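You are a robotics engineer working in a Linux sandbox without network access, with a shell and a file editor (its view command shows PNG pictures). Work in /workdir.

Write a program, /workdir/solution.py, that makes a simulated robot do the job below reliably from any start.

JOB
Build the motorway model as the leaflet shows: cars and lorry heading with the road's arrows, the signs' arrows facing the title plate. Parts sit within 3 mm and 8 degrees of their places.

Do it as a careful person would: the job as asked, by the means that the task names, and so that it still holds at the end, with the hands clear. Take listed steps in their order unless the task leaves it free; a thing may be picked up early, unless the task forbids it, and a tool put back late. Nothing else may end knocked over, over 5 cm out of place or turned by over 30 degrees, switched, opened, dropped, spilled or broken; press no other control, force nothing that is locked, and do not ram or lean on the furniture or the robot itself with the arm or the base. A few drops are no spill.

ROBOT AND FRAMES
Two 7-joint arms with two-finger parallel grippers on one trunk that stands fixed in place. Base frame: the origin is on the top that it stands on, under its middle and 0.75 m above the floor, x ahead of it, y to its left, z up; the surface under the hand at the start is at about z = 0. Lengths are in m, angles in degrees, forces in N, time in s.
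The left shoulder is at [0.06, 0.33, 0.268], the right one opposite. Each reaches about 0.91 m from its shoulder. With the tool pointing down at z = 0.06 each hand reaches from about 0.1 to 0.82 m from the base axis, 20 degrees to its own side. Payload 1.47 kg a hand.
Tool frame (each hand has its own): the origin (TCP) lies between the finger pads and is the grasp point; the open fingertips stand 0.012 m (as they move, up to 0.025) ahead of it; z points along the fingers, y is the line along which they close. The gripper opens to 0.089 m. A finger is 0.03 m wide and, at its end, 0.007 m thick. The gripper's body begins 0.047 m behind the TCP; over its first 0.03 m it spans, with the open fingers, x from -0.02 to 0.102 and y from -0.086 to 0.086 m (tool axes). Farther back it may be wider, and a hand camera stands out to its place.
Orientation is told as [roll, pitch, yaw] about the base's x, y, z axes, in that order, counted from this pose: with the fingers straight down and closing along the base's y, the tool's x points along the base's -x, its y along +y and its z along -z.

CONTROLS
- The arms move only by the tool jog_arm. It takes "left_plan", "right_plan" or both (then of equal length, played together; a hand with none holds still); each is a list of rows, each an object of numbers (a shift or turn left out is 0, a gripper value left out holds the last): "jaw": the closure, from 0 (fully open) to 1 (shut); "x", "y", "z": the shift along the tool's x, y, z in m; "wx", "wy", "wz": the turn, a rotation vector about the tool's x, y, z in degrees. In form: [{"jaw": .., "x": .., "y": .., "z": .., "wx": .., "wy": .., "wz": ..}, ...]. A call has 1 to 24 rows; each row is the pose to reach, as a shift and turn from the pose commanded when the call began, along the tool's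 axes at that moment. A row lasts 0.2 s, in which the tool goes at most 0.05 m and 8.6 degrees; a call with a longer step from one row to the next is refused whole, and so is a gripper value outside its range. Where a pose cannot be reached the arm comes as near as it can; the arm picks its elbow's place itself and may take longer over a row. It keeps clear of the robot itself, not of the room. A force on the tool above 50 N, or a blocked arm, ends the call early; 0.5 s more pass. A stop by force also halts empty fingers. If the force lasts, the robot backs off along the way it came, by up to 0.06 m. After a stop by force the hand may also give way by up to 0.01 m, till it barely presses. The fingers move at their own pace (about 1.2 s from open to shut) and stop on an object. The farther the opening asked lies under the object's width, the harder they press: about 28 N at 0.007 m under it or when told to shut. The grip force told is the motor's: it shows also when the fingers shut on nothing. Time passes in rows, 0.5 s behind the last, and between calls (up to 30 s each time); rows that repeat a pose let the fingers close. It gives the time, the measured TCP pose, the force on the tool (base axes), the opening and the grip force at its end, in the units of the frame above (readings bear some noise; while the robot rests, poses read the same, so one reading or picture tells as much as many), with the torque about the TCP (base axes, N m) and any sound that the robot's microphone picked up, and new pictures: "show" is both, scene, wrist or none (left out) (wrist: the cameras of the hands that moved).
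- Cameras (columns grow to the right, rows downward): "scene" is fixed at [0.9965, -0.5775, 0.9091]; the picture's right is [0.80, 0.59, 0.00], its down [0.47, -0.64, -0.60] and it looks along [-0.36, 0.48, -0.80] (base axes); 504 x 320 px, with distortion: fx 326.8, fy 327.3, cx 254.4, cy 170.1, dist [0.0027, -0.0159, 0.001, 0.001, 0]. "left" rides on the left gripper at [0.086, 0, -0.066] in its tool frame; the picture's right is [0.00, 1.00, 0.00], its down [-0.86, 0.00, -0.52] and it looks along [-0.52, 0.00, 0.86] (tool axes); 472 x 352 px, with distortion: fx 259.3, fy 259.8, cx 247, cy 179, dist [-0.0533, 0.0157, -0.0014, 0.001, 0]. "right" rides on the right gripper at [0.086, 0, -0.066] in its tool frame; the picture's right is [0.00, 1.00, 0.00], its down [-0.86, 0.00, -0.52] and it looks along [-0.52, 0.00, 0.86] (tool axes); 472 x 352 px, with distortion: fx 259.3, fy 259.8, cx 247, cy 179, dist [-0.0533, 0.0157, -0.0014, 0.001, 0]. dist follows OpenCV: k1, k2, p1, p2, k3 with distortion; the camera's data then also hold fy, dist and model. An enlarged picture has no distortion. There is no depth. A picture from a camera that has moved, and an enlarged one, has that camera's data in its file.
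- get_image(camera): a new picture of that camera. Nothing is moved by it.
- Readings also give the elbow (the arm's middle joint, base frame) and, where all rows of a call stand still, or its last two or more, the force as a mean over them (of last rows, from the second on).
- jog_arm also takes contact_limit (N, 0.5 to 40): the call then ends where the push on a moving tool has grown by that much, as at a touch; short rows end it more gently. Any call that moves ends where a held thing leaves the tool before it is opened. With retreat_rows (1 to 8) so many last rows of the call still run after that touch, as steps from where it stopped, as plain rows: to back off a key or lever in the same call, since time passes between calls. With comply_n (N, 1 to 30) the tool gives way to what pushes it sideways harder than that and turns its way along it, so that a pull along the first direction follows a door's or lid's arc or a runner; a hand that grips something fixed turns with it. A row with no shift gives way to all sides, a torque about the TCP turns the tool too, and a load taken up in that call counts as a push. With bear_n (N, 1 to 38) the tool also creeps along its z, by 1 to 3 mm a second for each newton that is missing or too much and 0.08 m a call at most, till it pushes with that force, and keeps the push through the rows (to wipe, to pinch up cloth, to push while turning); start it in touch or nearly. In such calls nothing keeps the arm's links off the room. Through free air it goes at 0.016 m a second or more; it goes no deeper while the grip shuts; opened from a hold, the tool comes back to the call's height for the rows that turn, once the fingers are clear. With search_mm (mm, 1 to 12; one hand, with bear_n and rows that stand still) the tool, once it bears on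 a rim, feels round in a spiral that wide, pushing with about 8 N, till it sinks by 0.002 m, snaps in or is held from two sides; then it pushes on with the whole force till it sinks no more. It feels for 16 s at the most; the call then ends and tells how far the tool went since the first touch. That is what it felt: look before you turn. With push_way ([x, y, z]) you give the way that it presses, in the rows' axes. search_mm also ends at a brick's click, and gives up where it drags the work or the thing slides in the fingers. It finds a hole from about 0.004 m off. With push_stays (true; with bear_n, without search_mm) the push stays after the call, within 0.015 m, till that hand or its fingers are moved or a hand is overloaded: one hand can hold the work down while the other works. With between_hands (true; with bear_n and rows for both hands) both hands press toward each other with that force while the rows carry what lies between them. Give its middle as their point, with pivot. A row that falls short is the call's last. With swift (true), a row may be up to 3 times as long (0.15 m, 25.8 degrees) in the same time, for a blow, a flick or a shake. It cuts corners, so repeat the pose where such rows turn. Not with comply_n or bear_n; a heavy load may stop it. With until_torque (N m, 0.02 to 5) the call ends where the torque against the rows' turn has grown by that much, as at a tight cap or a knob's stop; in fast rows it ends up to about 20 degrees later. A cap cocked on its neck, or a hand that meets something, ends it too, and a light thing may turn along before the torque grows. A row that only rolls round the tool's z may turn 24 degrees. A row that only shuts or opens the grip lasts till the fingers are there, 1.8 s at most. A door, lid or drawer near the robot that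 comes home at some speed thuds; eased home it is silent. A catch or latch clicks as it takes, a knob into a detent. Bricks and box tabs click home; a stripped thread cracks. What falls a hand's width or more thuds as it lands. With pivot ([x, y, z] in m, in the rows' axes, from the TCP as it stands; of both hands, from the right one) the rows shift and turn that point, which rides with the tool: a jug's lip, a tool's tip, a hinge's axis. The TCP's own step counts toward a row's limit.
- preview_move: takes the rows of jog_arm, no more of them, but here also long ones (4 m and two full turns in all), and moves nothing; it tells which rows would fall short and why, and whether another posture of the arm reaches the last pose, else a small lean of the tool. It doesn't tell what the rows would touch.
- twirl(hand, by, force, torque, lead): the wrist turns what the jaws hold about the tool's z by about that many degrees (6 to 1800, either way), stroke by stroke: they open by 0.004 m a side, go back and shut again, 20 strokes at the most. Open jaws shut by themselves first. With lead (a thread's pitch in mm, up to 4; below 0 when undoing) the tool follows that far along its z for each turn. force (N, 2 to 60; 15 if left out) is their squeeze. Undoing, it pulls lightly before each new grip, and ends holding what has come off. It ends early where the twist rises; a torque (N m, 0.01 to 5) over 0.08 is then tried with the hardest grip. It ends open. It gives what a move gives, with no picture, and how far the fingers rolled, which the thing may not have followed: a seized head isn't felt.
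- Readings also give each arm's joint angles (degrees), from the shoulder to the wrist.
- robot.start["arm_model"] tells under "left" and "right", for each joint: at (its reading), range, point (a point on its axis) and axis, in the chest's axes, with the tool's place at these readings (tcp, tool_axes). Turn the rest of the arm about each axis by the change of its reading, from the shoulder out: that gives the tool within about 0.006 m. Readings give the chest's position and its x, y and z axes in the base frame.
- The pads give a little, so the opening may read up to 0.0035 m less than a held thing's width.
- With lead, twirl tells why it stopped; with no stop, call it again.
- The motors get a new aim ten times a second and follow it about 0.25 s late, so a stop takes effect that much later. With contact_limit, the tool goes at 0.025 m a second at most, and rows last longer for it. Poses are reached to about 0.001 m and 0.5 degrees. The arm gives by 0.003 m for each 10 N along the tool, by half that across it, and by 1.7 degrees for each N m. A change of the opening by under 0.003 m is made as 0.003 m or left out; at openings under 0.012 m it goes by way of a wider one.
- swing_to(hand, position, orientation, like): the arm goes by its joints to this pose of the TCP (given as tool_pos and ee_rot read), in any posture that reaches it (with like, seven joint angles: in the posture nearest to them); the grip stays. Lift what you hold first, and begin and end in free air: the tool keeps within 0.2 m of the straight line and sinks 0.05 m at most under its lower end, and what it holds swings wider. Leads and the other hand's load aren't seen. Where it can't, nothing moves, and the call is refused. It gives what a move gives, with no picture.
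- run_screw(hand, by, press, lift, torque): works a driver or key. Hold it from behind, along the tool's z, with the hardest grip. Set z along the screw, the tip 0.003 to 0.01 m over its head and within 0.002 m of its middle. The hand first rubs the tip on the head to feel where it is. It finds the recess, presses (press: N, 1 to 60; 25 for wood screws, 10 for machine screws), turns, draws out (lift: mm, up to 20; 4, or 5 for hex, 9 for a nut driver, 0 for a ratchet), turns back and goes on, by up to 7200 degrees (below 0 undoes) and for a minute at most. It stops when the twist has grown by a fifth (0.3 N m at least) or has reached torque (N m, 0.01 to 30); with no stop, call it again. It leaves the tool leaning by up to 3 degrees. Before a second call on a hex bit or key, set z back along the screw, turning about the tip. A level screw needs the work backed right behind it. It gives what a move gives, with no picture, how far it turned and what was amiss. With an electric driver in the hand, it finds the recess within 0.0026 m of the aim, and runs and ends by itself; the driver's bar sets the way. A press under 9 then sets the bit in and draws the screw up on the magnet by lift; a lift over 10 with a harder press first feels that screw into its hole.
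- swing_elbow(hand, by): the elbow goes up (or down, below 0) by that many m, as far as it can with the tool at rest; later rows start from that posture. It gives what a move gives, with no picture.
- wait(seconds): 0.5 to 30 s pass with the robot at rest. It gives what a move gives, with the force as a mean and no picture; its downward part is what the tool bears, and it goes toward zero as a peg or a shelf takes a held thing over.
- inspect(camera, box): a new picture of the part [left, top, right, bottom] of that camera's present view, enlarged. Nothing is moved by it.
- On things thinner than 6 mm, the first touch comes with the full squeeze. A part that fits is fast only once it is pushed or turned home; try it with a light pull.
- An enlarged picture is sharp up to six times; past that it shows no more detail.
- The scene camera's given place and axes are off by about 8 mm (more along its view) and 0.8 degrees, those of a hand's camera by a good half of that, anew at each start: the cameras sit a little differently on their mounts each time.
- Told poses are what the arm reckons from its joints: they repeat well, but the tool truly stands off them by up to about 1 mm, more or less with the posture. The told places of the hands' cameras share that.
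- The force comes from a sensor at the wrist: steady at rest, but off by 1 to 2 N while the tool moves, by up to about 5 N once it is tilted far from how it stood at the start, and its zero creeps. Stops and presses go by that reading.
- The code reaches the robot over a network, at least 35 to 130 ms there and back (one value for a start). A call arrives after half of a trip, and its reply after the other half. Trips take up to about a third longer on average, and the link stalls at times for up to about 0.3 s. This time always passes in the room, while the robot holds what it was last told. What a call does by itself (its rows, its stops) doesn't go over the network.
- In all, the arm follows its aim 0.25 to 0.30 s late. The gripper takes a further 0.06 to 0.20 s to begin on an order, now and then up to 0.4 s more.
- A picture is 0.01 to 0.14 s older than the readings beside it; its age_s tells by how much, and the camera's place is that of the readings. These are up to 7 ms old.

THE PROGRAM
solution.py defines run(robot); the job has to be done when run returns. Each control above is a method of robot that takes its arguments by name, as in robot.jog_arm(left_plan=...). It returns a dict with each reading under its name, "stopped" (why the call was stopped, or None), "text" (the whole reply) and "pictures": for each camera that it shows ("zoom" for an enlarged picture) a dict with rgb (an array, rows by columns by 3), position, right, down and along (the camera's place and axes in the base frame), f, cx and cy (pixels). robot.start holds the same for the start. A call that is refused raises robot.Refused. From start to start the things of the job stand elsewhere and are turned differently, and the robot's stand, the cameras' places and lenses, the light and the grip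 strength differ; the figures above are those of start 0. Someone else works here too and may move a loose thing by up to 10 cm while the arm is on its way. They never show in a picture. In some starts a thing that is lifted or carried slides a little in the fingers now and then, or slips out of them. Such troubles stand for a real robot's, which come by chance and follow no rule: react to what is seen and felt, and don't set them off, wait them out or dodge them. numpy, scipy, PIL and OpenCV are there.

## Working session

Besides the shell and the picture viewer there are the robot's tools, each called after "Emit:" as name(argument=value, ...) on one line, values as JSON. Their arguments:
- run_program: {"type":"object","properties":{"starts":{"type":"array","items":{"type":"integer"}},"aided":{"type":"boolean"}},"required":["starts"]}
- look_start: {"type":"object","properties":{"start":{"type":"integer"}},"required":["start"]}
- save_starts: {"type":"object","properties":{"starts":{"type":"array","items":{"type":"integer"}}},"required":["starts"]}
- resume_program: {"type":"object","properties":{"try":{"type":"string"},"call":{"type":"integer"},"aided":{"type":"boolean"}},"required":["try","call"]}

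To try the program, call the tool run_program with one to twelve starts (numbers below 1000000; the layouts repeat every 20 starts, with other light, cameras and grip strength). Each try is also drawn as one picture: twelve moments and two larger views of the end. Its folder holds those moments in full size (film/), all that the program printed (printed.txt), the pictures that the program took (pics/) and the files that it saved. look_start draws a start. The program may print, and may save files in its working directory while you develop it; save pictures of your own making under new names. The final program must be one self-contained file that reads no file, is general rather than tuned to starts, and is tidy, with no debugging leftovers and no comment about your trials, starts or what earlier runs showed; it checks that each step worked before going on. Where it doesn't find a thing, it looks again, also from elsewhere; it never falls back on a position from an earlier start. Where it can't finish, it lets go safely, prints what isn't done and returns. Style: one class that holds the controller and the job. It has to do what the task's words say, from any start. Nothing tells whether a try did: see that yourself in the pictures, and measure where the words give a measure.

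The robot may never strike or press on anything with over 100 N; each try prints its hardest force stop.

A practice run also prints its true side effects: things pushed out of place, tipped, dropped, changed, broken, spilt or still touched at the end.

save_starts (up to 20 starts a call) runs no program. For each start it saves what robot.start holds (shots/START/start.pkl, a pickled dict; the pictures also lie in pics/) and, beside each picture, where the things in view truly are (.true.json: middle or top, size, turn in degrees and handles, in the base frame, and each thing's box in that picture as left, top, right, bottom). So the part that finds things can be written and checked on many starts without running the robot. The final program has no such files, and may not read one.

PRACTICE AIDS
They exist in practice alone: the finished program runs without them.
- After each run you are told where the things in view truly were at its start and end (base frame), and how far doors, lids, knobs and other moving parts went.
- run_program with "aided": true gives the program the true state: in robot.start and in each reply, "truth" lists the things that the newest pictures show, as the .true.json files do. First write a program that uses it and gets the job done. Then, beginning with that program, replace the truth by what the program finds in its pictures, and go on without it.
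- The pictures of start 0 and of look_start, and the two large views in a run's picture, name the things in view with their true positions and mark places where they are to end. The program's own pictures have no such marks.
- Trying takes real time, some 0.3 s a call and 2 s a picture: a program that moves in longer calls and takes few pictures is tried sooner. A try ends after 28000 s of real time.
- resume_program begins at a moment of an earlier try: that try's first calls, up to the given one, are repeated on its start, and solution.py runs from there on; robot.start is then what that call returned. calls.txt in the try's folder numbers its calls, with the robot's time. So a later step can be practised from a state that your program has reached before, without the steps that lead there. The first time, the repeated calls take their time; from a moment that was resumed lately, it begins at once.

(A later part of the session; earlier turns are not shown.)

```bash
cd /workdir && cat src/c_vision.py src/d_search.py
```

```text
# ---------------------------------------------------------------- pictures

DARK = 25.0  # added to the brightness that contrasts are measured against


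def project(view, points):
    """Pixels and depths of points given in the camera's axes."""
    depth = np.maximum(points[..., 2], 1e-3)
    return points[..., :2] / depth[..., None] * view.f + view.centre, depth


def in_picture(view, pixels, border=2):
    rows, columns = view.image.shape[:2]
    return ((pixels[..., 0] > border) & (pixels[..., 0] < columns - 1 - border)
            & (pixels[..., 1] > border) & (pixels[..., 1] < rows - 1 - border))


def hidden(planes, points, eye, margin):
    """Whether a solid, swollen by the margin, stands between the points and the eye."""
    near = points @ planes[:, :3].T + planes[:, 3] - margin
    far = planes[:, :3] @ eye + planes[:, 3] - margin
    crossing = near / np.where(np.abs(near - far) < 1e-12, 1e-12, near - far)
    enters = np.where(near > 0, np.where(far > 0, 2, crossing), 0).max(1)
    return enters < np.where((near <= 0) & (far > 0), crossing, 1).min(1)


def unblocked(points, eye, blockers):
    """Which points no blocker, a shape with its pose in the points' axes, hides."""
    clear = np.ones(len(points), bool)
    for shape, pose in blockers:
        back = inverse(pose)
        spots, source = carry(back, points), carry(back, eye[None])[0]
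        miss = np.linalg.norm(np.cross(shape.middle - source, unit(spots - source)), axis=1)
        near = np.flatnonzero(miss < np.linalg.norm(shape.size) / 2 + 2 * MM)
        for planes in shape.planes if len(near) else ():
            clear[near[hidden(planes, spots[near], source, 0.8 * MM)]] = False
    return clear


def facing_edges(shape, eye, index=slice(None)):
    """For one eye or many: which edge samples show, where they lie and which way is across them."""
    sight = unit(eye[..., None, :] - shape.points[index])
    one, two = (shape.one[index] * sight).sum(-1), (shape.two[index] * sight).sum(-1)
    rim = (one > 0) != (two > 0)
    across = unit(np.cross(shape.along[index], sight))
    across *= np.where((across * shape.out[index]).sum(-1) < 0, -1, 1)[..., None]
    bulge = np.where(rim[..., None], across, shape.out[index])
    shown = rim | shape.sharp[index] & (np.minimum(one, two) > 0.15)
    return shown, shape.points[index] + shape.rounding[index, None] * bulge, across


def visible(shape, pose, view, points, shown, owner=-1):
    """Which of the shown points lie in the view, hidden by no solid but their owner."""
    seen = inverse(view.pose) @ pose
    eye = inverse(seen)[:3, 3]
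    pixels, depth = project(view, carry(seen, points))
    keep = shown & in_picture(view, pixels, 3) & (depth > 0.02)
    for k, planes in enumerate(shape.planes):
        rest = keep & (owner != k)
        keep[rest] = ~hidden(planes, points[rest], eye, -0.25 * MM)
    blockers = [(other, inverse(pose) @ place) for other, place in view.blockers]
    keep[keep] = unblocked(points[keep], eye, blockers)
    return keep, pixels[keep], depth[keep]


def outline(shape, pose, view):
    """The edge samples that the view shows, with pixels, normals and how a step moves them."""
    seen = inverse(view.pose) @ pose
    shown, points, across = facing_edges(shape, inverse(seen)[:3, 3])
    keep, pixels, depth = visible(shape, pose, view, points, shown, shape.owner)
    across, points = across[keep], points[keep]
    tilt = (across @ seen[:3, :3].T)[:, :2]
    gain = view.f / depth / np.linalg.norm(tilt, axis=1)
    return Record(index=np.flatnonzero(keep), pixels=pixels, normals=unit(tilt), gain=gain,
                  slope=np.c_[across, np.cross(points, across)] * gain[:, None])


def contrast(view, line, brighter, reach):
    """How sharply the picture changes across each edge sample, pixel by pixel along its normal."""
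    steps = np.arange(-reach - 3, reach + 4)
    along = line.normals[:, ::-1] * [-1, 1]
    profile = 0
    for aside in (-1.5, 0, 1.5):
        spots = (line.pixels + aside * along)[:, None] + steps[:, None] * line.normals[:, None]
        profile = profile + cv2.remap(view.image, spots.astype(np.float32), None, cv2.INTER_LINEAR,
                                      borderMode=cv2.BORDER_REPLICATE)
    light = profile[..., 0]
    change = (profile[:, 2:-4] - profile[:, 4:-2]) / 2
    ridge = (light[:, 2:-4] + light[:, 3:-3] + light[:, 4:-2]) / 6 - (light[:, :-6] + light[:, 6:]) / 4
    kind = brighter[:, None]
    strength = np.where(kind == 0, np.linalg.norm(change, axis=2),
                        np.sign(kind) * np.where(np.abs(kind) == RIDGE, ridge, change[..., 0]))
    return np.maximum(strength, 0) / (light.mean(1, keepdims=True) + 3 * DARK)


def match(view, line, brighter, spread):
    """Each sample's distance to the likeliest edge within about the spread (pixels), and that
    edge's worth from 0 to 1."""
    reach = int(2.5 * spread) + 2
    strength = contrast(view, line, brighter, reach)
    before, here, after = strength[:, :-2], strength[:, 1:-1], strength[:, 2:]
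    peak = (here >= before) & (here > after)
    place = np.arange(1 - reach, reach) + np.clip(
        0.5 * (after - before) / np.maximum(2 * here - before - after, 1e-6), -0.5, 0.5)
    worth = peak * here ** 2 / (here ** 2 + view.faint ** 2)
    rank = worth * (here + 1e-6) ** 0.3 * np.exp(-0.5 * (place / spread) ** 2)
    best = np.arange(len(rank)), rank.argmax(1)
    return place[best], worth[best]


def fit(shape, pose, views, guess, weights, spreads=(3, 2, 1, 0.5, 0.3)):
    """Moves a pose till the shape's edges lie on those in the views.

    The guess holds the pose with its weights; the spreads (mm) tell how far off the edges are
    sought in each round."""
    result = Record(pose=pose, weights=np.zeros((6, 6)), support=0.0, count=0)
    for spread in spreads:
        slopes, gaps, worths, scales = [], [], [], []
        for view in views:
            line = outline(shape, result.pose, view)
            if len(line.index):
                scale = max(spread * MM * np.median(line.gain), 0.9)
                gap, worth = match(view, line, shape.brighter[line.index], scale)
                slopes.append(line.slope), gaps.append(gap), worths.append(worth)
                scales.append(np.full(len(gap), scale))
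        if not slopes:
            break
        slope, gap, worth, scale = map(np.concatenate, (slopes, gaps, worths, scales))
        pull, step = offset(result.pose, guess), np.zeros(6)
        for narrowing in (1.0, 0.8, 0.6, 0.6):
            weight = worth / (1 + ((gap - slope @ step) / (narrowing * scale)) ** 2) ** 2 / scale ** 2
            result.weights = slope.T @ (slope * weight[:, None]) / 2
            step = np.linalg.solve(result.weights + weights, slope.T @ (weight * gap) / 2 + weights @ pull)
        result.pose, result.count = nudged(result.pose, step), len(gap)
        result.support = np.mean(worth * np.exp(-0.5 * ((gap - slope @ step) / scale) ** 2))
    return result


def camera_pose(picture):
    axes = np.array([picture["right"], picture["down"], picture["along"]]).T
    return frame(picture["position"], Rotation.from_matrix(axes).as_matrix())


def develop(picture):
    """A view without distortion, as brightness and two colour differences."""
    rgb, f, centre = picture["rgb"], picture["f"], np.array([picture["cx"], picture["cy"]])
    if "dist" in picture:
        lens = np.array([[f, 0, centre[0]], [0, picture["fy"], centre[1]], [0, 0, 1]])
        ideal = np.array([[f, 0, centre[0]], [0, f, centre[1]], [0, 0, 1]])
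        rgb = cv2.undistort(rgb, lens, np.array(picture["dist"], float), None, ideal)
    smooth = cv2.GaussianBlur(rgb.astype(np.float32), (0, 0), 0.7)
    image = smooth @ np.float32([[0.3, 1, 0.5], [0.5, -1, 0.5], [0.2, 0, -1]])
    change = np.linalg.norm(image[:, 2:] - image[:, :-2], axis=2) / 2
    grain = np.median(change / (image[:, 1:-1, 0] + DARK))
    return Record(rgb=smooth, image=image, f=f, centre=centre, faint=max(2 * grain, 0.008), maps={},
                  told=camera_pose(picture), pose=camera_pose(picture), blockers=[], clear=None)


# ---------------------------------------------------------------- searching

# Each paint looks like some mix of two colours, give or take a spread in hue.
PAINTS = {
    "grey": ((105, 119, 127), (125, 126, 122), 0.08), "white": ((125, 141, 149), (150, 151, 146), 0.08),
    "dark": ((33, 38, 45), (42, 42, 42), 0.12), "road": ((50, 58, 66), (70, 73, 74), 0.08),
    "grass": ((42, 75, 36), (68, 85, 62), 0.1), "green": ((40, 85, 36), (58, 80, 52), 0.11),
    "red": ((150, 32, 30), (95, 55, 55), 0.14), "yellow": ((170, 140, 25), (135, 120, 60), 0.12),
    "blue": ((22, 55, 140), (60, 100, 140), 0.14), "teal": ((8, 85, 58), (45, 90, 78), 0.13),
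    "orange": ((165, 88, 15), (150, 105, 50), 0.13), "brown": ((52, 44, 38), (46, 44, 42), 0.09),
    "mat": ((76, 71, 60), (160, 122, 80), 0.06),
}
BINS = 8  # directions of edges


def hue(rgb):
    logs = np.log(np.asarray(rgb, np.float32) + 8)
    return logs[..., ::2] - logs[..., 1:2]


def swell(image, radius):
    size = 2 * int(radius) + 1
    return cv2.dilate(image, cv2.getStructuringElement(cv2.MORPH_ELLIPSE, (size, size)))


def paint_map(view, paint):
    """How well each pixel agrees with a paint, from 0 to 1."""
    if paint not in view.maps:
        first, second, spread = PAINTS[paint]
        away, way = hue(view.rgb) - hue(first), hue(second) - hue(first)
        away -= np.clip(away @ way / (way @ way), 0, 1)[..., None] * way
        misfit = (away ** 2).sum(-1) / spread ** 2
        lighter = np.log((view.rgb.sum(-1) + 24) / (sum(first) + 24))
        misfit += (np.maximum(lighter - 0.7, 0) / 0.5) ** 2 * (paint in ("dark", "brown"))
        misfit += (np.maximum(-lighter - 0.8, 0) / 0.3) ** 2
        view.maps[paint] = np.exp(-misfit / 2).astype(np.float32)
    return view.maps[paint]


def edge_maps(view, radius):
    """For each direction, how clear an edge runs that way within the radius of each pixel."""
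    if radius not in view.maps:
        dx, dy = (cv2.Sobel(view.image, -1, *order, ksize=1) / 2 for order in ((1, 0), (0, 1)))
        double = (dx * dx - dy * dy).sum(-1) + 2j * (dx * dy).sum(-1)
        strength = np.sqrt(np.abs(double)) / (view.image[..., 0] + DARK)
        angle = np.angle(double) / 2
        grid = np.stack(np.meshgrid(*map(np.arange, strength.shape[::-1])), -1).astype(np.float32)
        normal = np.stack([np.cos(angle), np.sin(angle)], -1).astype(np.float32)
        worth = strength ** 2 / (strength ** 2 + (2 * view.faint) ** 2)
        for side in (1, -1):
            worth *= strength >= cv2.remap(strength, grid + side * normal, None, cv2.INTER_LINEAR)
        maps = np.array([swell((worth * np.maximum(np.cos(2 * (angle - k * np.pi / BINS)), 0) ** 2)
                               .astype(np.float32), radius) for k in range(BINS)])
        maps = np.array([cv2.GaussianBlur(m, (0, 0), 0.4 * radius) for m in maps])
        maps -= 0.5 * cv2.GaussianBlur(maps.mean(0), (0, 0), 3.0 * radius)
        view.maps[radius] = maps.astype(np.float16)
    return view.maps[radius]


def direction_bins(normals):
    return np.round(np.arctan2(normals[..., 1], normals[..., 0]) * BINS / np.pi).astype(int) % BINS


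def sample(image, pixels):
    rows, columns = image.shape[-2:]
    return image[..., np.clip(pixels[..., 1] + 0.5, 0, rows - 1).astype(int),
                 np.clip(pixels[..., 0] + 0.5, 0, columns - 1).astype(int)]


def sees(view, points, border=6):
    """Which points near the table the view shows past what blocks it."""
    if view.clear is None:
        rows, columns = view.image.shape[:2]
        pixels = np.stack(np.meshgrid(np.arange(0, columns, 4), np.arange(0, rows, 4)), -1)
        rays = np.insert((pixels - view.centre) / view.f, 2, 1, -1) @ view.pose[:3, :3].T
        eye = view.pose[:3, 3]
        ground = eye + rays * (eye[2] - 0.025) / np.maximum(-rays[..., 2:], 0.1)
        view.clear = unblocked(ground.reshape(-1, 3), eye, view.blockers).reshape(pixels.shape[:2])
    pixels, depth = project(view, carry(inverse(view.pose), points))
    return in_picture(view, pixels, border) & sample(view.clear, pixels / 4), pixels, depth


def appraise(shape, pose, views):
    """How well the edges and colours in the views bear out a pose, and how much of it they show."""
    edges, colours, share = [], [], 0.0
    for view in views:
        line = outline(shape, pose, view)
        sight = unit((inverse(pose) @ view.pose)[:3, 3] - shape.skin)
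        front = (shape.normals * sight).sum(1) > 0.25
        keep, pixels, _ = visible(shape, pose, view, shape.skin, front)
        if len(line.index) and keep.any():
            radius = int(np.clip(0.7 * MM * np.median(line.gain), 1, 3))
            found = sample(edge_maps(view, radius), line.pixels)
            edges.append(found[direction_bins(line.normals), np.arange(len(line.index))])
            colours += [sample(paint_map(view, paint), pixels[shape.paint[keep] == paint])
                        for paint in np.unique(shape.paint[keep])]
            share += keep.sum() / front.sum()
    if not edges:
        return Record(edges=0.0, colours=0.0, share=0.0, score=0.0)
    edges, colours = np.concatenate(edges).mean(dtype=float), np.concatenate(colours).mean(dtype=float)
    return Record(edges=edges, colours=colours, share=share, score=max(edges, 0) * np.sqrt(colours))


def match_tile(shape, poses, spots, view, step):
    """Scores the poses, moved to each of some spots that lie close together, in one view."""
    seen = inverse(view.pose) @ frame(spots.mean(0)) @ poses
    eyes = inverse(seen)[:, :3, 3]
    known, pixels, depth = sees(view, np.r_[spots, spots.mean(0)[None]] + middle_of(shape, poses[0]))
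    radius = max(int(round(0.7 * step * view.f / depth[-1])), 1)
    rows, columns = view.image.shape[:2]

    def mean(maps, layers, points, shown):
        shown[:, 0] = True
        pose, index = np.nonzero(shown)
        at = np.round(project(view, carry(seen, points))[0][pose, index]).astype(np.int32)
        moved = np.round(pixels[:-1] - pixels[-1]).astype(np.int32)
        u, v = (at[:, 0] + moved[:, :1]).clip(0, columns - 1), (at[:, 1] + moved[:, 1:]).clip(0, rows - 1)
        values = maps.take((layers[pose, index].astype(np.int32) * rows + v) * columns + u)
        counts = shown.sum(1)
        return np.add.reduceat(values, np.cumsum(counts) - counts, 1, np.float32) / counts

    shown, points, across = facing_edges(shape, eyes, slice(None, None, len(shape.points) // 200 + 1))
    edges = mean(edge_maps(view, radius), direction_bins(across @ seen[:, :3, :3].swapaxes(1, 2)),
                 points, shown)
    some = slice(None, None, len(shape.skin) // 80 + 1)
    paints, layers = np.unique(shape.paint[some], return_inverse=True)
    shown = (shape.normals[some] * unit(eyes[:, None] - shape.skin[some])).sum(-1) > 0.25
    colours = mean(np.array([paint_map(view, paint) for paint in paints]),
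                   np.broadcast_to(layers, shown.shape), shape.skin[some], shown)
    return known[:-1, None] * np.maximum(edges, 0) * np.sqrt(colours), known[:-1]


def sift(shape, rest, spots, views, step):
    """The spots where the views show the shape's main colour, and edges near by."""
    paints, counts = np.unique(shape.paint, return_counts=True)
    votes, looks = np.zeros(len(spots)), np.zeros(len(spots))
    for view in views:
        known, pixels, depth = sees(view, spots + middle_of(shape, rest))
        if known.any():
            scale = view.f / np.median(depth[known])
            painted = swell(paint_map(view, paints[counts.argmax()]), 1.3 * step * scale + 1)
            width = 2 * int((0.5 * np.median(shape.size) + step) * scale) + 1
            lively = cv2.dilate(edge_maps(view, 1).astype(np.float32).max(0), np.ones((width, width)))
            votes += known * sample((painted > 0.4) & (lively > 0.45), pixels)
            looks += known
    return spots[votes > 0.6 * looks]


def propose(shape, rest, sweep, spots, views, step):
    """Likely poses with their scores: the shape at rest on one of the spots, which are a step
    apart, and turned by up to the sweep (degrees)."""
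    radius = np.linalg.norm(carry(rest, shape.corners)[:, :2], axis=1).max()
    count = int(np.ceil(np.radians(sweep) * radius / (1.5 * step))) + 1
    poses = turn("z", np.arange(count) * sweep / count) @ rest
    tiles = np.unique(np.floor(spots[:, :2] / (9 * step)), axis=0, return_inverse=True)[1].ravel()
    known, _, depths = map(np.array, zip(*[sees(view, spots + middle_of(shape, rest)) for view in views]))
    detail = known * np.array([[view.f] for view in views]) / depths
    found = []
    for tile in (tiles == k for k in np.unique(tiles)):
        results = [match_tile(shape, poses, spots[tile], views[k], step)
                   for k in np.argsort(-detail[:, tile].sum(1))[:2] if known[k, tile].any()]
        if results:
            scores = sum(r[0] for r in results) / (sum(r[1] for r in results)[:, None] + 0.3)
            spot, pose = np.unravel_index(scores.argmax(), scores.shape)
            found.append((scores.max(), frame(spots[tile][spot]) @ poses[pose]))
    return found


def best_fit(shape, guesses, views, millimetres, degrees, spreads, parent=np.eye(4)):
    """The best of the fits from some guesses, with its score. The guesses may be off by so much
    along and about the parent's axes; the first is preferred a little."""
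    results = []
    for guess in guesses:
        weights = trust(millimetres, degrees, inverse(parent) @ guess)
        found = fit(shape, guess, views, guess, weights, spreads)
        verdict = appraise(shape, found.pose, views)
        found.score, found.share = verdict.score, verdict.share
        results.append(found)
    return max(results, key=lambda found: found.score + 0.02 * (found is results[0]))


def seek(thing, sweep, spots, views, step):
    """The best fit of a large thing that rests on one of the spots, in views that may be some
    millimetres off."""
    proposals = sorted(propose(thing.shape, thing.rest, sweep, spots, views, step), key=lambda p: -p[0])
    guesses = [pose for _, pose in proposals[:8]] or [frame(spots.mean(0)) @ thing.rest]
    return best_fit(thing.shape, guesses, views, (15, 15, 8), (0.7, 0.7, 5),
                    step / MM * np.array([1.2, 0.9, 0.6, 0.4, 0.3]))


def levelled(thing, pose):
    """The nearest pose in which a thing rests as it should."""
    upright = pose @ inverse(thing.rest)
    return shift(*upright[:2, 3]) @ turn("z", heading(upright)) @ thing.rest


def overlap(one, pose, other, other_pose):
    """The share of one shape's skin that lies in or on another shape."""
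    points = carry(inverse(other_pose) @ pose, one.skin[::3])
    return np.any([inside(planes, points, 1.5 * MM) for planes in other.planes], axis=0).mean()


def mark_contrast(kind, pose, views):
    """How unevenly bright the line of a kind's mark is; None where no view shows it well."""
    start, end = kind.mark.corners
    across = np.cross(unit(end - start), kind.mark.normal) * MM
    points = np.concatenate([np.linspace(start, end, 45) + k * across for k in (-1.5, 0, 1.5)])
    best, contrast = 0.6, None
    for view in views:
        sight = (inverse(pose) @ view.pose)[:3, 3] - points.mean(0)
        facing = unit(sight) @ kind.mark.normal
        detail = facing * view.f * MM / np.linalg.norm(sight)
        keep, pixels, _ = visible(kind.shape, pose, view, points, np.ones(len(points), bool))
        if facing > 0.4 and detail > best and keep.all():
            light = sample(view.image[..., 0], pixels).reshape(3, -1).mean(0)
            light = np.convolve(light, np.array([1, 2, 3, 3, 2, 1]) / 12, "valid")
            uneven = light - np.linspace(light[:3].mean(), light[-3:].mean(), len(light))
            best, contrast = detail, np.ptp(uneven) / (light.mean() + DARK)
    return contrast
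```

```bash
cd /workdir && cat src/e_arms.py
```

```text
# ---------------------------------------------------------------- arms and grippers

FULL_OPENING = 0.089
PLAY = 0.011  # how much wider than a part the fingers open
STAND_OFF = 0.085  # how far ahead of the tool a part is when it is looked at before a grip
CAMERA = np.array([0.086, 0.0, -0.066])
WRIST = (0.247, 0.076)  # how far the wrist's axis lies behind the tool's origin, and aside
ARM_LENGTH = 0.643
DOWN = turn("y", 180)
# Boxes round the gripper's body, the wrist and the camera (mm, tool axes, the half with y > 0).
BODY = [((-27, 0, -100), (27, 54, -47)), ((-40, 0, -165), (40, 55, -100)),
        ((-46, 0, -290), (46, 46, -165)), ((-62, 0, -127), (-34, 20, -83)),
        ((70, 0, -106), (114, 20, -63)), ((27, 0, -135), (90, 10, -90))]


def arm_model(start, name):
    """An arm at the start. Its camera is told to sit at the mount; the lens is the pose of the
    true camera in the told one's axes."""
    model = start["arm_model"][name]
    chest = frame(start["chest position"], np.transpose(start["chest axes"]))
    tool = chest @ frame(model["tcp"], Rotation.from_matrix(np.transpose(model["tool_axes"])).as_matrix())
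    return Record(name=name, zero=np.radians(model["at"]), limits=np.radians(model["range"]).T,
                  points=carry(chest, np.array(model["point"])),
                  axes=unit(np.array(model["axis"]) @ chest[:3, :3].T), tool=tool,
                  mount=inverse(tool) @ camera_pose(start["pictures"][name]), lens=np.eye(4),
                  load=None, parked=False, failures=[])


def forward(arm, joints):
    """For rows of joint angles: the tool's pose, and a point and the axis of each joint."""
    turns = ((joints - arm.zero)[..., None] * arm.axes).reshape(-1, 3)
    turns = Rotation.from_rotvec(turns).as_matrix().reshape(-1, 7, 3, 3)
    axes, place = np.tile(np.eye(3), (len(joints), 1, 1)), np.zeros(3)
    points, directions = [], []
    for k in range(7):
        points.append(axes @ arm.points[k] + place), directions.append(axes @ arm.axes[k])
        axes = axes @ turns[:, k]
        place = points[-1] - axes @ arm.points[k]
    return frame(place, axes) @ arm.tool, np.stack(points, 1), np.stack(directions, 1)


def reach(arm, tools, near=None):
    """Joint angles for tool poses, elbow up, and the strain of each posture (infinite where
    the pose is out of reach). The search sets out from the joints near, if they are given."""
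    if near is None:
        x, y = (tools[:, :3, 3] - 0.2 * tools[:, :3, 2] - arm.points[0]).T[:2]
        joints = np.tile([0, 0.3, 0, 1.5, 0, 1.2, 0], (len(tools), 1))
        joints[:, 0] = np.arctan2(y, x) * arm.axes[0, 2]
        roll = inverse(forward(arm, joints)[0]) @ tools
        joints[:, 6] = (np.arctan2(roll[:, 1, 0] - roll[:, 0, 1], roll[:, 0, 0] + roll[:, 1, 1])
                        * (arm.axes[6] @ arm.tool[:3, 2]))
    else:
        joints = np.array(np.broadcast_to(near, (len(tools), 7)))
    for _ in range(12):
        now, points, axes = forward(arm, joints)
        error = np.c_[tools[:, :3, 3] - now[:, :3, 3],
                      0.15 * np.cross(now[:, :3, :3], tools[:, :3, :3], axis=1).sum(2)]
        slopes = np.concatenate([np.cross(axes, now[:, None, :3, 3] - points), 0.3 * axes], 2)
        slopes[:, 2] = 0
        square = slopes.swapaxes(1, 2) @ slopes
        step = (slopes @ np.linalg.solve(square + 1e-4 * np.eye(6), error[..., None]))[..., 0]
        joints += step / np.maximum(np.abs(step).max(1, keepdims=True) / 0.5, 1)
        joints[:, 3] = np.maximum(joints[:, 3], np.radians(30))
    if near is None:
        joints = (joints + np.pi) % (2 * np.pi) - np.pi
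    spare = np.minimum(joints - arm.limits[0], arm.limits[1] - joints).min(1)
    agility = np.sqrt(np.abs(np.linalg.eigvalsh(square)[:, 0]))
    strain = 0.5 * shortfall(spare / np.radians(20)) + 0.3 * shortfall(agility / 0.06)
    return joints, np.where((np.linalg.norm(error, axis=1) < MM) & (spare > 0), strain, np.inf)


def links(arm, joints):
    """Points along the middle of the upper arm and the forearm."""
    points = forward(arm, joints)[1]
    return np.concatenate([np.linspace(points[:, 1], points[:, 2], 9, axis=1)[:, 2:],
                           np.linspace(points[:, 3], points[:, 4], 9, axis=1)], 1)


def shortfall(share):
    """The cost of having only this share of the room that is wished."""
    return (1 / np.clip(share, 0.05, 1) - 1) ** 2


def fingertip(opening):
    """How far the fingertips stand ahead of the tool's origin."""
    return np.sqrt(0.055 ** 2 - (opening / 2 - 0.009) ** 2) - 0.0297


def finger_boxes(opening):
    """Boxes round one finger, from its pad back to its knuckle."""
    half, tip = opening / 2 / MM, fingertip(opening) / MM
    knuckle = 38 + 55 * np.sin(np.arcsin((half - 9) / 55) + 0.54)
    return np.array([((-16, half, tip - 41), (16, half + 7, tip)),
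                     ((-9, half, tip - 41), (9, half + 13, tip - 9)),
                     ((-15, half, tip - 75), (15, half + 18, tip - 39)),
                     ((-8, half, tip - 75), (8, half + 33, tip - 46)),
                     ((-8, half, -90), (8, knuckle, tip - 57))]) * MM


def gripper(shut, opened=0.0, drawn_back=0.0):
    """Boxes round the half of the gripper with y > 0, as it opens and then draws back."""
    one, two = finger_boxes(shut), finger_boxes(max(opened, shut))
    fingers = np.stack([np.minimum(one, two)[:, 0], np.maximum(one, two)[:, 1]], 1)
    boxes = np.concatenate([fingers, np.array(BODY) * MM])
    boxes[:, 0, 2] -= drawn_back
    return boxes


def lattice(boxes):
    """Points on the gripper's boxes and on their mirror images."""
    points = np.concatenate([
        list(product(*[np.linspace(a, b, 2 + int((b - a) / step)) for a, b in box.T]))
        for box, step in zip(boxes, [0.02] + [0.06] * len(boxes))])
    return np.concatenate([points, points * [1, -1, 1]])


def gripper_gap(points, boxes):
    """The distance of points, in tool axes, from the gripper."""
    return box_gap(np.where([False, True, False], np.abs(points), points), boxes)


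@lru_cache(None)
def fingers(millimetres):
    """The shape of both fingers at this opening, as far as they block the camera."""
    return build([block("dark", x, sorted(side * y), z) for side in (1, -1)
                  for x, y, z in finger_boxes(millimetres * MM).swapaxes(1, 2) / MM], (), 10, 20)


def grips_of(kind):
    """For each pair of faces of a kind of part: its width, how far the fingers open for it, the
    tool's poses in the part's axes and the cost of each."""
    if kind.grips is None:
        kind.grips = []
        for hold in kind.holds:
            width = hold[1] * MM
            opened = max(width + PLAY, 0.016)
            poses, costs = map(np.concatenate, zip(*[
                grips_at(kind.shape, hold, opened, tilt, flip)
                for tilt, flip in product(range(-180, 180, 15), (0, 180))]))
            kind.grips += [Record(width=width, opened=opened, poses=turned @ poses, costs=costs)
                           for turned in kind.turns[:(kind.folds + 1) // 2]]
    return kind.grips


def grips_at(shape, hold, opened, tilt, flip):
    """Grips from one direction; they cost more as the pads get less of the faces, or get them
    off balance."""
    name, width, one, two, extra = hold
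    axis = "xyz".index(name)
    face = np.array(list(product(*[np.linspace(a, b, 2 + int((b - a) / 2.5)) for a, b in (one, two)])))
    face = np.insert(face, axis, width / 2 if name == "z" else 0, 1)
    across = {"x": turn("z", 90), "y": np.eye(4), "z": turn("x", 90)}[name]
    axes = (across @ turn("y", 180 + tilt) @ turn("z", flip))[:3, :3]
    x, _, z = ((face - face.mean(0)) @ axes).T
    steps = int((x.max() + 10) / 6)
    aside, depth = np.array(list(product(
        np.arange(-steps, steps + 1) * 6.0,
        np.arange(z.min() + 2.5, z.max() + 13, max(1.5, z.max() / 6))))).T
    bite = np.minimum(15 - np.abs(x - aside[:, None]), depth[:, None] - z)
    touch = (bite > 0) & (depth[:, None] - z < 40)
    count = np.maximum(touch.sum(1), 1)
    most = len(face) * min(1, 30 / (one[1] - one[0])) * min(1, 40 / (two[1] - two[0]))
    lever = np.linalg.norm(touch @ face[:, :2] / count[:, None], axis=1)
    cost = (extra + 1.2 * np.maximum(1 - count / most, 0) + (lever / 20) ** 2
            + (3.5 / np.maximum((bite * touch).max(1), 0.1)) ** 2
            + 0.3 * ((touch @ x / count - aside) / 15) ** 2 + 0.004 * np.abs(depth))
    places = (face.mean(0) + np.outer(aside, axes[:, 0]) + np.outer(depth, axes[:, 2])) * MM
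    cheap = cost < extra + 4
    poses = frame(places[cheap] - fingertip(width * MM) * axes[:, 2], axes)
    cloud = carry(inverse(poses), shape.cloud[::len(shape.cloud) // 300 + 1])
    free = ((gripper_gap(cloud - 2 * MM * UP, gripper((width + 2) * MM, opened)).min(1) > 0)
            & (gripper_gap(cloud, gripper(opened, opened, STAND_OFF)).min(1) > 2 * MM))
    return poses[free], cost[cheap][free]


def rough_cost(arm, shape, poses, grips, easy_tilt):
    """A first cost of each grip on a part at each of some poses: the tool's tilt, and infinite
    where the fingers would be in the floor or the wrist too far from the shoulder."""
    upward = np.einsum("pi,gij->pgj", poses[:, 2], grips.poses)
    tilt = np.degrees(np.arccos(np.clip(-upward[..., 2], -1, 1)))
    lowest = (upward[..., 3] + fingertip(grips.width) * upward[..., 2]
              - 0.016 * np.abs(upward[..., 0]) - grips.opened / 2 * np.abs(upward[..., 1]))
    floor = carry(poses, shape.corners)[..., 2].min(1, keepdims=True)
    span = (carry(inverse(poses), arm.points[:1])
            - grips.poses[:, :3, 3] + WRIST[0] * grips.poses[:, :3, 2])
    along = (span * grips.poses[:, :3, 2]).sum(-1)
    across = np.sqrt(np.maximum((span ** 2).sum(-1) - along ** 2, 0)) - WRIST[1]
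    possible = (tilt < 75) & (lowest > floor + 0.7 * MM) & (np.hypot(along, across) < ARM_LENGTH)
    return np.where(possible, (tilt / easy_tilt) ** 2, np.inf)


def viewpoints(targets, distance, slants, step=15):
    """Tool poses from which the camera has one of the targets in the middle of its picture."""
    sights = turn("z", np.arange(0, 360, step))[:, None] @ DOWN @ turn("y", 28 - np.array(slants))
    middle = shift(*CAMERA) @ turn("y", -28) @ shift(z=distance)
    poses = frame(np.reshape(targets, (-1, 1, 3))) @ sights.reshape(-1, 4, 4) @ frame(-middle[:3, 3])
    return poses.reshape(-1, 4, 4)


def in_survey_view(points):
    """Whether points, in the camera's axes, lie well within a survey picture and clear of the
    open fingers."""
    x, y = np.moveaxis(points[..., :2] / np.maximum(points[..., 2:], MM), -1, 0)
    return (np.abs(x) < 0.6) & (np.abs(y) < 0.44) & ((y < 0.1) | (np.abs(x) < 0.35 + y / 3))


def in_steps(start, poses, length=0.04, degrees=8):
    """The way from a pose through some others, in steps short enough for a row."""
    steps = []
    for pose in poses:
        distance, angle = apart(start, pose)
        count = int(max(distance / length, angle / degrees)) + 1
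        steps += list(nudged(start, np.outer(np.arange(1, count + 1) / count, offset(start, pose))))
        start = pose
    return np.array(steps)
```

```bash
cd /workdir && sed -n 1,420p src/f_builder.py
```

```text
# ---------------------------------------------------------------- the job

MAT_TOP, BASE_TOP = 0.006, 0.022
OVER_PARTS, OVER_ALL = 0.11, 0.31  # heights that clear any loose part, and anything on the bench
FOUND, CERTAIN = 0.36, 0.47  # scores at which a fit is believed, and believed without a search
SEARCH_STEP = 0.004
SEARCH_REACH = (0.12, 0.3, 2.0, 2.0)  # how far from its last place a lost part is sought, in turn
TRIES = 12  # moves that one place may take
PRESS = 25.0
LEAFLET_BULK = np.array([[(-0.212, 0.0, -0.15), (0.212, 0.304, 0.0)]])  # the board and its stand
OPEN_BENCH = np.array([[(-0.2, -0.48, -1.0), (0.42, 0.48, 1.0)]])  # round the mat, in its axes


class Builder:
    """The two arms, what is known about the bench, and the job.

    A step that goes wrong raises InterruptedError and is planned afresh from what is then seen;
    RuntimeError ends the job."""

    def __init__(self, robot):
        self.robot = robot
        self.arms = [arm_model(robot.start, name) for name in HANDS]
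        self.read(robot.start)
        kinds = kit()
        self.places = [Record(name=name, pose=shift(x * MM, y * MM, z * MM) @ turn("z", angle),
                              part=None, tries=0) for step in STEPS for name, x, y, z, angle in step]
        self.parts = [Record(name=place.name, kind=kinds[place.name], shape=kinds[place.name].shape,
                             pose=None, last=None, place=None, sure=False, since=0, searches=2,
                             stagings=0) for place in self.places]
        self.base = Record(shape=model_base([]), rest=shift(z=BASE_TOP), pose=None,
                           pegged=model_base(base_pegs()), pegs=build(base_pegs()))
        self.mat = Record(shape=work_mat(), rest=shift(z=MAT_TOP), pose=None)
        self.leaflet = Record(shape=leaflet(), pose=None)
        self.leaflet.rest = turn("z", 90) @ resting(self.leaflet.shape, turn("x", 60))
        self.covariance = np.kron(np.eye(3), doubt(6, 0.6))  # of the base and the two lenses
        self.views, self.pictures = [], 0
        self.lowest = OVER_ALL

    def run(self):
        try:
            self.get_bearings()
            while place := self.next_place():
                place.tries += 1
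                if place.tries > TRIES:
                    raise RuntimeError(f"the {place.name} does not get to its place")
                self.attempt(self.work_on, place)
        except RuntimeError as trouble:
            print("Giving up:", trouble)
        self.finish()

    def attempt(self, step, *arguments):
        try:
            step(*arguments)
            return True
        except (InterruptedError, self.robot.Refused) as trouble:
            print("Setback:", trouble)
            return False

    def insist(self, step, *arguments):
        if not any(self.attempt(step, *arguments) for _ in range(4)):
            raise RuntimeError(f"cannot {step.__name__.replace('_', ' ')}")

    def next_place(self):
        """The first empty place; the finished model is looked over before there is none."""
        if all(place.part for place in self.places):
            self.insist(self.look_model_over)
        return next((place for place in self.places if not place.part), None)

    def work_on(self, place):
        """One move towards filling a place."""
        if not self.holder():
            self.find_missing(place)
            for part in self.loose():
                if part.name == place.name and not part.sure:
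                    self.identify(part)
        move = self.plan(place)
        if not move.arm:
            if self.holder():
                self.put_aside(self.holder())
            raise InterruptedError(f"no way to bring a {place.name}")
        if not move.arm.load:
            self.pick(move)
        self.deliver(move)

    def finish(self):
        """Lets go of what is held, clears the hands and tells what is not done."""
        if self.holder():
            self.attempt(self.put_aside, self.holder())
        for arm in self.arms:
            self.attempt(self.park, arm)
        empty = [place.name for place in self.places if not place.part]
        print("Not in place: " + ", ".join(empty) if empty else "The model is built.")

    # ------------------------------------------------------------ what is known

    def holder(self):
        return next((arm for arm in self.arms if arm.load), None)

    def standing(self, but=None):
        return [part for part in self.parts if part.pose is not None and part is not but]

    def loose(self):
        return [part for part in self.standing() if not part.place]

    def missing(self):
        return [part for part in self.parts
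                if part.pose is None and all(arm.load is not part for arm in self.arms)]

    def take_off_map(self, part):
        """Notes that a part is no longer where it stood."""
        if part.place:
            part.place.part, part.place = None, None
        part.last, part.pose, part.searches = part.pose, None, 0

    def set_base(self, pose):
        """Notes where the base is, and so the parts on it."""
        for part in self.standing():
            if part.place:
                part.pose = pose @ inverse(self.base.pose) @ part.pose
        self.base.pose = pose

    def floor(self, points):
        """The height of the base, the mat or the bench under each point."""
        height = np.zeros(points.shape[:-1])
        for thing in (self.mat, self.base):
            over = np.abs(carry(inverse(thing.pose), points)[..., :2]) < thing.shape.size[:2] / 2
            height[over.all(-1)] = thing.rest[2, 3]
        return height

    # ------------------------------------------------------------ moving

    def read(self, reply):
        for arm in self.arms:
            reading = {key[len(arm.name) + 1:]: value for key, value in reply.items()
                       if key.startswith(arm.name)}
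            turned = Rotation.from_euler("xyz", reading["ee_rot"], degrees=True).as_matrix()
            arm.pose = frame(reading["tool_pos"], turned) @ DOWN
            arm.joints, arm.opening = np.radians(reading["joint angles"]), reading["grip_width"]
            arm.force = np.array(reading["ft_force"])
        return reply["stopped"]

    def play(self, arm, rows, **options):
        return self.read(self.robot.jog_arm(**{arm.name + "_plan": rows}, **options))

    def jog(self, arm, poses, **options):
        """Leads the tool through some poses; tells why it was stopped, if it was."""
        steps = in_steps(arm.pose, poses)
        for first in range(0, len(steps), 23):
            rows = offset(arm.pose, steps[first:first + 23]) * np.repeat([1, 180 / np.pi], 3)
            stopped = self.play(arm, [dict(zip(("x", "y", "z", "wx", "wy", "wz"), row))
                                      for row in rows.tolist()], **options)
            if stopped:
                return stopped
        return None

    def swing(self, arm, way):
        """Follows rows of joint angles; tells why it was stopped, if it was."""
        tools = forward(arm, way)[0]
        turned = Rotation.from_matrix((tools[-1] @ DOWN)[:3, :3]).as_euler("xyz", degrees=True)
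        try:
            return self.read(self.robot.swing_to(
                hand=arm.name, position=tools[-1, :3, 3].tolist(), orientation=turned.tolist(),
                like=np.degrees(way[-1]).tolist()))
        except self.robot.Refused:
            return self.jog(arm, tools)

    def open_to(self, arm, opening):
        if abs(arm.opening - opening) > 3 * MM:
            self.play(arm, [{"jaw": float(np.clip(1 - opening / FULL_OPENING, 0, 1))}])

    def room(self, arm, tools, joints, boxes, wish, but=None):
        """The share of the wished distance from all things that the arm keeps at each pose. The
        load counts unless it is the part to leave out."""
        points = carry(tools, lattice(boxes))
        load = arm.load and arm.load is not but and carry(tools @ arm.held, arm.load.shape.cloud[::4])
        solid_points = points if isinstance(load, (bool, type(None))) else np.concatenate([points, load], 1)
        gaps = [box_gap(carry(inverse(thing.pose), solid_points), thing.shape.box)
                for thing in (self.mat, self.base)]
        share = np.min(gaps + [solid_points[..., 2]], axis=(0, 2)) / (wish - 5 * MM)
        if self.leaflet.pose is not None:
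            back = inverse(self.leaflet.pose)
            gap = np.minimum(box_gap(carry(back, solid_points), LEAFLET_BULK).min(1),
                             box_gap(carry(back, links(arm, joints)), LEAFLET_BULK).min(1) - 0.045)
            share = np.minimum(share, gap / (wish + 0.02))
        things = [(part.shape, part.pose) for part in self.standing(but)]
        for shape, pose in things + [(self.base.pegs, self.base.pose)]:
            seen = inverse(tools) @ pose
            near = gripper_gap(middle_of(shape, seen), boxes) < np.linalg.norm(shape.size) / 2 + wish
            if near.any():
                gap = gripper_gap(carry(seen[near], shape.cloud), boxes).min(1)
                share[near] = np.minimum(share[near], gap / wish)
            if solid_points is not points:
                share = np.minimum(share, box_gap(carry(inverse(pose), load), shape.box).min(1) / wish)
        return share

    def straying(self, tools, boxes):
        """How far the gripper gets from the mat while it is low, to where other things may stand."""
        points = carry(tools, lattice(boxes[5:])[::3])
        beyond = box_gap(carry(inverse(self.mat.pose), points), OPEN_BENCH)
        return np.minimum(beyond, np.maximum(OVER_ALL - points[..., 2], 0)).max(1)

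    def hardship(self, arm, tools, boxes, wish, but=None, back=0.0):
        """The cost of each tool pose, infinite if it cannot be taken or drawn back from so far,
        and its joint angles."""
        joints, cost = reach(arm, tools)
        if back:
            drawn, strain = reach(arm, tools @ shift(z=-back), joints)
            cost += 0.5 * strain + np.abs(drawn - joints)[:, 4] ** 2 * 8
        for failed in arm.failures:
            distance, angle = apart(failed, tools)
            cost += 4 * np.exp(-(distance / 0.12) ** 2 - (angle / 25) ** 2)
        fine = np.flatnonzero(np.isfinite(cost))
        if len(fine):
            share = self.room(arm, tools[fine], joints[fine], boxes, wish, but)
            cost[fine] += (np.where(share > 0.25, shortfall(share), np.inf)
                           + (self.straying(tools[fine], boxes) / 0.06) ** 2)
        return cost, joints

    def ascent(self, arm, pose, joints, level):
        """The best way from a pose up to where all that the arm carries is above a level: straight
        up, or bending in towards the shoulder."""
        boxes = gripper(arm.opening)
        points = np.concatenate([lattice(boxes)] + [carry(arm.held, arm.load.shape.corners)
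                                                    for _ in [0] if arm.load])
        rise = max(level - carry(pose, points)[:, 2].min(), 0)
        inward = unit((arm.points[0] - pose[:3, 3]) * [1, 1, 0])
        done = np.linspace(0, 1, 3 + int(rise / 0.03))[1:, None]
        best = Record(cost=np.inf)
        for pull in (0, 0.06, 0.14, 0.24):
            if best.cost > 6 * pull:
                tools = frame(rise * UP * done * (2 - done) + pull * inward * done ** 2) @ pose
                way, strain = reach(arm, tools, joints)
                share = self.room(arm, tools, way, boxes, 0.01)
                cost = (6 * pull + strain.max() ** 0.5 + shortfall(share).mean()
                        + 2 * np.abs(way - joints)[:, 4].max() ** 2)
                if cost < best.cost:
                    best = Record(cost=cost, tools=tools[:len(tools) * (rise + pull > 0.004)], joints=way[-1])
        return best

    def route(self, arm, goal):
        """The lowest good way to a pose: an ascent, a swing of the joints and a descent."""
        joints, boxes = reach(arm, goal[None])[0][0], gripper(arm.opening)
        allowed = self.straying(np.array([arm.pose, goal]), boxes).max() + 0.02
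        best = Record(cost=np.inf)
        for level in np.arange(self.lowest, 0.42, 0.055):
            if best.cost > 8 * level:
                up, down = self.ascent(arm, arm.pose, arm.joints, level), self.ascent(arm, goal, joints, level)
                if up.cost + down.cost < best.cost:
                    way = np.linspace(up.joints, down.joints,
                                      3 + int(np.abs(up.joints - down.joints).max() / 0.1))
                    tools = forward(arm, way)[0]
                    share = self.room(arm, tools, way, boxes, 0.03).min()
                    cost = (8 * level + up.cost + down.cost + 5 * shortfall(share)
                            + (max(self.straying(tools, boxes).max() - allowed, 0) / 0.02) ** 2)
                    if cost < best.cost and share > 0.4:
                        best = Record(cost=cost, up=up.tools, way=way, down=down.tools)
        return best

    def travel(self, arm, goal):
        """Takes the tool to a pose, clear of everything and with the other arm out of the way."""
        for other in self.arms:
            if other is not arm:
                self.park(other)
        arm.parked = False
        self.move_to(arm, goal)

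    def move_to(self, arm, goal):
        route = self.route(arm, goal)
        stopped = "no free way"
        if np.isfinite(route.cost):
            stopped = self.jog(arm, route.up) if len(route.up) else None
            if not stopped and len(route.up) and np.abs(arm.joints - route.way[0]).max() > 0.3:
                return self.move_to(arm, goal)
            for way in np.array_split(route.way, 1 + int(np.ptp(route.way[:, 0]) / 1.3)):
                stopped = stopped or self.swing(arm, way)
            if len(route.down):
                stopped = stopped or self.jog(arm, [*route.down[-2::-1], goal])
        distance, angle = apart(arm.pose, goal)
        if stopped or distance > 0.008 or angle > 4:
            if arm.load:
                self.check_load(arm, self.picture(arm))
            arm.failures.append(goal)
            raise InterruptedError(f"the {arm.name} arm did not get there: {stopped or 'it fell short'}")

    def park(self, arm):
        if not arm.parked:
            place = arm.points[0] + (0.2, 0.22 * np.sign(arm.points[0, 1]), 0.16)
            tools = frame(place) @ turn("z", np.arange(0, 360, 15)) @ DOWN
            self.move_to(arm, tools[self.effort(arm, tools).argmin()])
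            arm.parked = True

    def effort(self, arm, tools):
        """The cost of going to each of some poses in free air."""
        cost, joints = self.hardship(arm, tools, gripper(arm.opening), 0.03)
        cost[tools[:, 2, 3] < self.lowest + 0.02] = np.inf
        return cost + 0.2 * np.abs(joints - arm.joints).max(1) + arm.parked

    # ------------------------------------------------------------ looking

    def picture(self, arm, zoom=1.0):
        """A view from the hand's camera, once the arm is at rest."""
        self.read(self.robot.wait(seconds=0.5))
        middle = np.array(self.robot.start["pictures"][arm.name]["rgb"].shape[1::-1]) / 2
        box = np.r_[middle - middle / zoom, middle + middle / zoom].tolist()
        reply = (self.robot.inspect(camera=arm.name, box=box) if zoom > 1 else
                 self.robot.get_image(camera=arm.name))
        view = develop(reply["pictures"]["zoom" if zoom > 1 else arm.name])
        view.pose, view.arm, view.number = view.told @ arm.lens, arm, self.pictures
        arm.pose = view.told @ inverse(arm.mount)
        view.blockers = [(fingers(round(arm.opening / MM)), arm.pose)]
        if arm.load:
            view.blockers.append((arm.load.shape, arm.pose @ arm.held))
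        for older in self.views:
            older.maps.clear()
        self.views, self.pictures = self.views[-35:] + [view], self.pictures + 1
        return view

    def staged(self, view, but=None):
        """The view with all that is known to stand in it, but one thing."""
        things = [thing for thing in (self.leaflet, *self.standing())
                  if thing is not but and thing.pose is not None]
        blockers = view.blockers + [(thing.shape, thing.pose) for thing in things]
        return Record(**{**vars(view), "blockers": blockers, "clear": None})

    def look(self, arms, tools, costs, zoom):
        """A view from the cheapest of some tool poses."""
        cheap = np.argsort(costs)[:400]
        totals = np.array([costs[cheap] + self.effort(arm, tools[cheap]) for arm in arms])
        if not np.isfinite(totals.min()):
            raise InterruptedError("no place to look from")
        which, best = np.unravel_index(totals.argmin(), totals.shape)
        self.travel(arms[which], tools[cheap[best]])
        return self.picture(arms[which], zoom)

    def get_bearings(self):
        """Finds the base, the mat and the leaflet, and how the cameras sit on the hands."""
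        self.insist(self.scan_scene)
        self.insist(self.find_leaflet)
        for arm in sorted(self.arms, key=lambda arm: np.linalg.norm(arm.points[0] - self.base.pose[:3, 3])):
            for _ in range(4):
                self.insist(self.sight_base, arm)
        found = best_fit(self.leaflet.shape, [self.leaflet.pose], self.views, (10, 10, 2), (0.2, 0.2, 3), (6, 4, 2))
        self.leaflet.pose = levelled(self.leaflet, found.pose)

    def scan_scene(self):
        """Rough places of the base and the mat from the scene camera."""
        picture = (self.robot.get_image(camera="scene") if self.pictures else self.robot.start)["pictures"]
        views, self.pictures = [develop(picture["scene"])], self.pictures + 1
        found = seek(self.base, 180, grid((0.52, 0, 0), (0.25, 0.6), 0.008), views, 0.008)
        if found.score < 0.25:
            raise InterruptedError("the scene camera does not show the base")
        self.base.pose = levelled(self.base, found.pose)
        middle = self.base.pose[:3, 3] * [1, 1, 0]
        found = seek(self.mat, 180, grid(middle, 0.15, 0.012), views, 0.012)
        self.mat.pose = levelled(self.mat, found.pose)
        if self.mat.pose[0, 0] < 0:
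            self.mat.pose = self.mat.pose @ turn("z", 180)

    def find_leaflet(self):
        """Looks from high up for the leaflet, which stands behind the mat and faces it."""
        behind = (self.mat.pose @ shift(x=-0.3))[:3, 3] * [1, 1, 0]
        tools = viewpoints(behind + 0.13 * UP, 0.42, (20, 30, 40))
        view = self.look(self.arms, tools, 3 * tools[:, 0, 0] ** 3 * -1 + self.likeness(tools), 1.0)
        facing = Record(shape=self.leaflet.shape,
                        rest=turn("z", heading(self.mat.pose) - 30) @ self.leaflet.rest)
        found = seek(facing, 60, grid(behind, (0.12, 0.25), 0.01), [view], 0.01)
        if found.score < 0.25:
            raise InterruptedError("the leaflet is not to be seen")
        self.leaflet.pose, self.lowest = levelled(self.leaflet, found.pose), OVER_PARTS

    def likeness(self, tools):
        """A cost for seeing much the same as in the last few views."""
        cost = np.zeros(len(tools))
        for view in self.views[-3:]:
            distance, angle = apart(view.told @ inverse(view.arm.mount), tools)
            cost += 3 * np.maximum(1 - angle / 110, 0) * (distance < 0.4)
        return cost

    def sight_base(self, arm):
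        """Finds the base in a new view, and learns from it how the camera sits."""
        if not arm.load:
            self.open_to(arm, FULL_OPENING)
        middle = self.base.pose[:3, 3]
        tools = np.concatenate([viewpoints(middle, distance, (0, 15, 30, 45)) for distance in (0.28, 0.38)])
        costs = self.likeness(tools) + 10 * np.linalg.norm(tools[:, :3, 3] - middle, axis=1)
        view = self.look([arm], tools, costs, 1.0)
        views = [self.staged(view)]
        rough = seek(self.base, 180, grid(middle * [1, 1, 0], 0.13, 0.007), views, 0.007)
        fits = [best_fit(self.base.pegged, [rough.pose @ turn("z", angle)], views, 5, 1, (3, 2, 1, 0.5, 0.4))
                for angle in (0, 180)]
        found = max(fits, key=lambda found: appraise(self.base.pegs, found.pose, views).edges)
        if found.support < 0.35:
            raise InterruptedError("the base is not to be seen")
        self.calibrate(view, found)

    def calibrate(self, view, found):
        """Updates the poses of the base and the lenses by a sighting, as a Kalman filter does."""
        lever = adjoint(inverse(found.pose) @ view.pose)
        slope = np.hstack([np.eye(6)] + [-lever * (arm is view.arm) for arm in self.arms])
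        noise = np.linalg.inv(found.weights + np.eye(6)) + lever @ doubt(0.5, 0.05) @ lever.T
        error = offset(self.base.pose, found.pose)
        spread = slope @ self.covariance @ slope.T + noise
        if error @ np.linalg.solve(spread, error) > 60 or self.covariance[2, 2] > MM ** 2:
            self.set_base(levelled(self.base, found.pose))
            self.covariance[:6], self.covariance[:, :6] = 0, 0
            self.covariance[:6, :6] = doubt((30, 30, 0.2), (0.02, 0.02, 5))
            error, spread = offset(self.base.pose, found.pose), slope @ self.covariance @ slope.T + noise
        gain = np.linalg.solve(spread, slope @ self.covariance).T
        self.covariance -= gain @ spread @ gain.T
        steps = (gain @ error).reshape(3, 6)
        self.set_base(nudged(self.base.pose, steps[0]))
        for arm, step in zip(self.arms, steps[1:]):
            arm.lens = nudged(arm.lens, step)
        for view in self.views:
            view.pose = view.told @ view.arm.lens

    def bench_spots(self, parts, step):
        """Points on the floor where some missing parts may be."""
```

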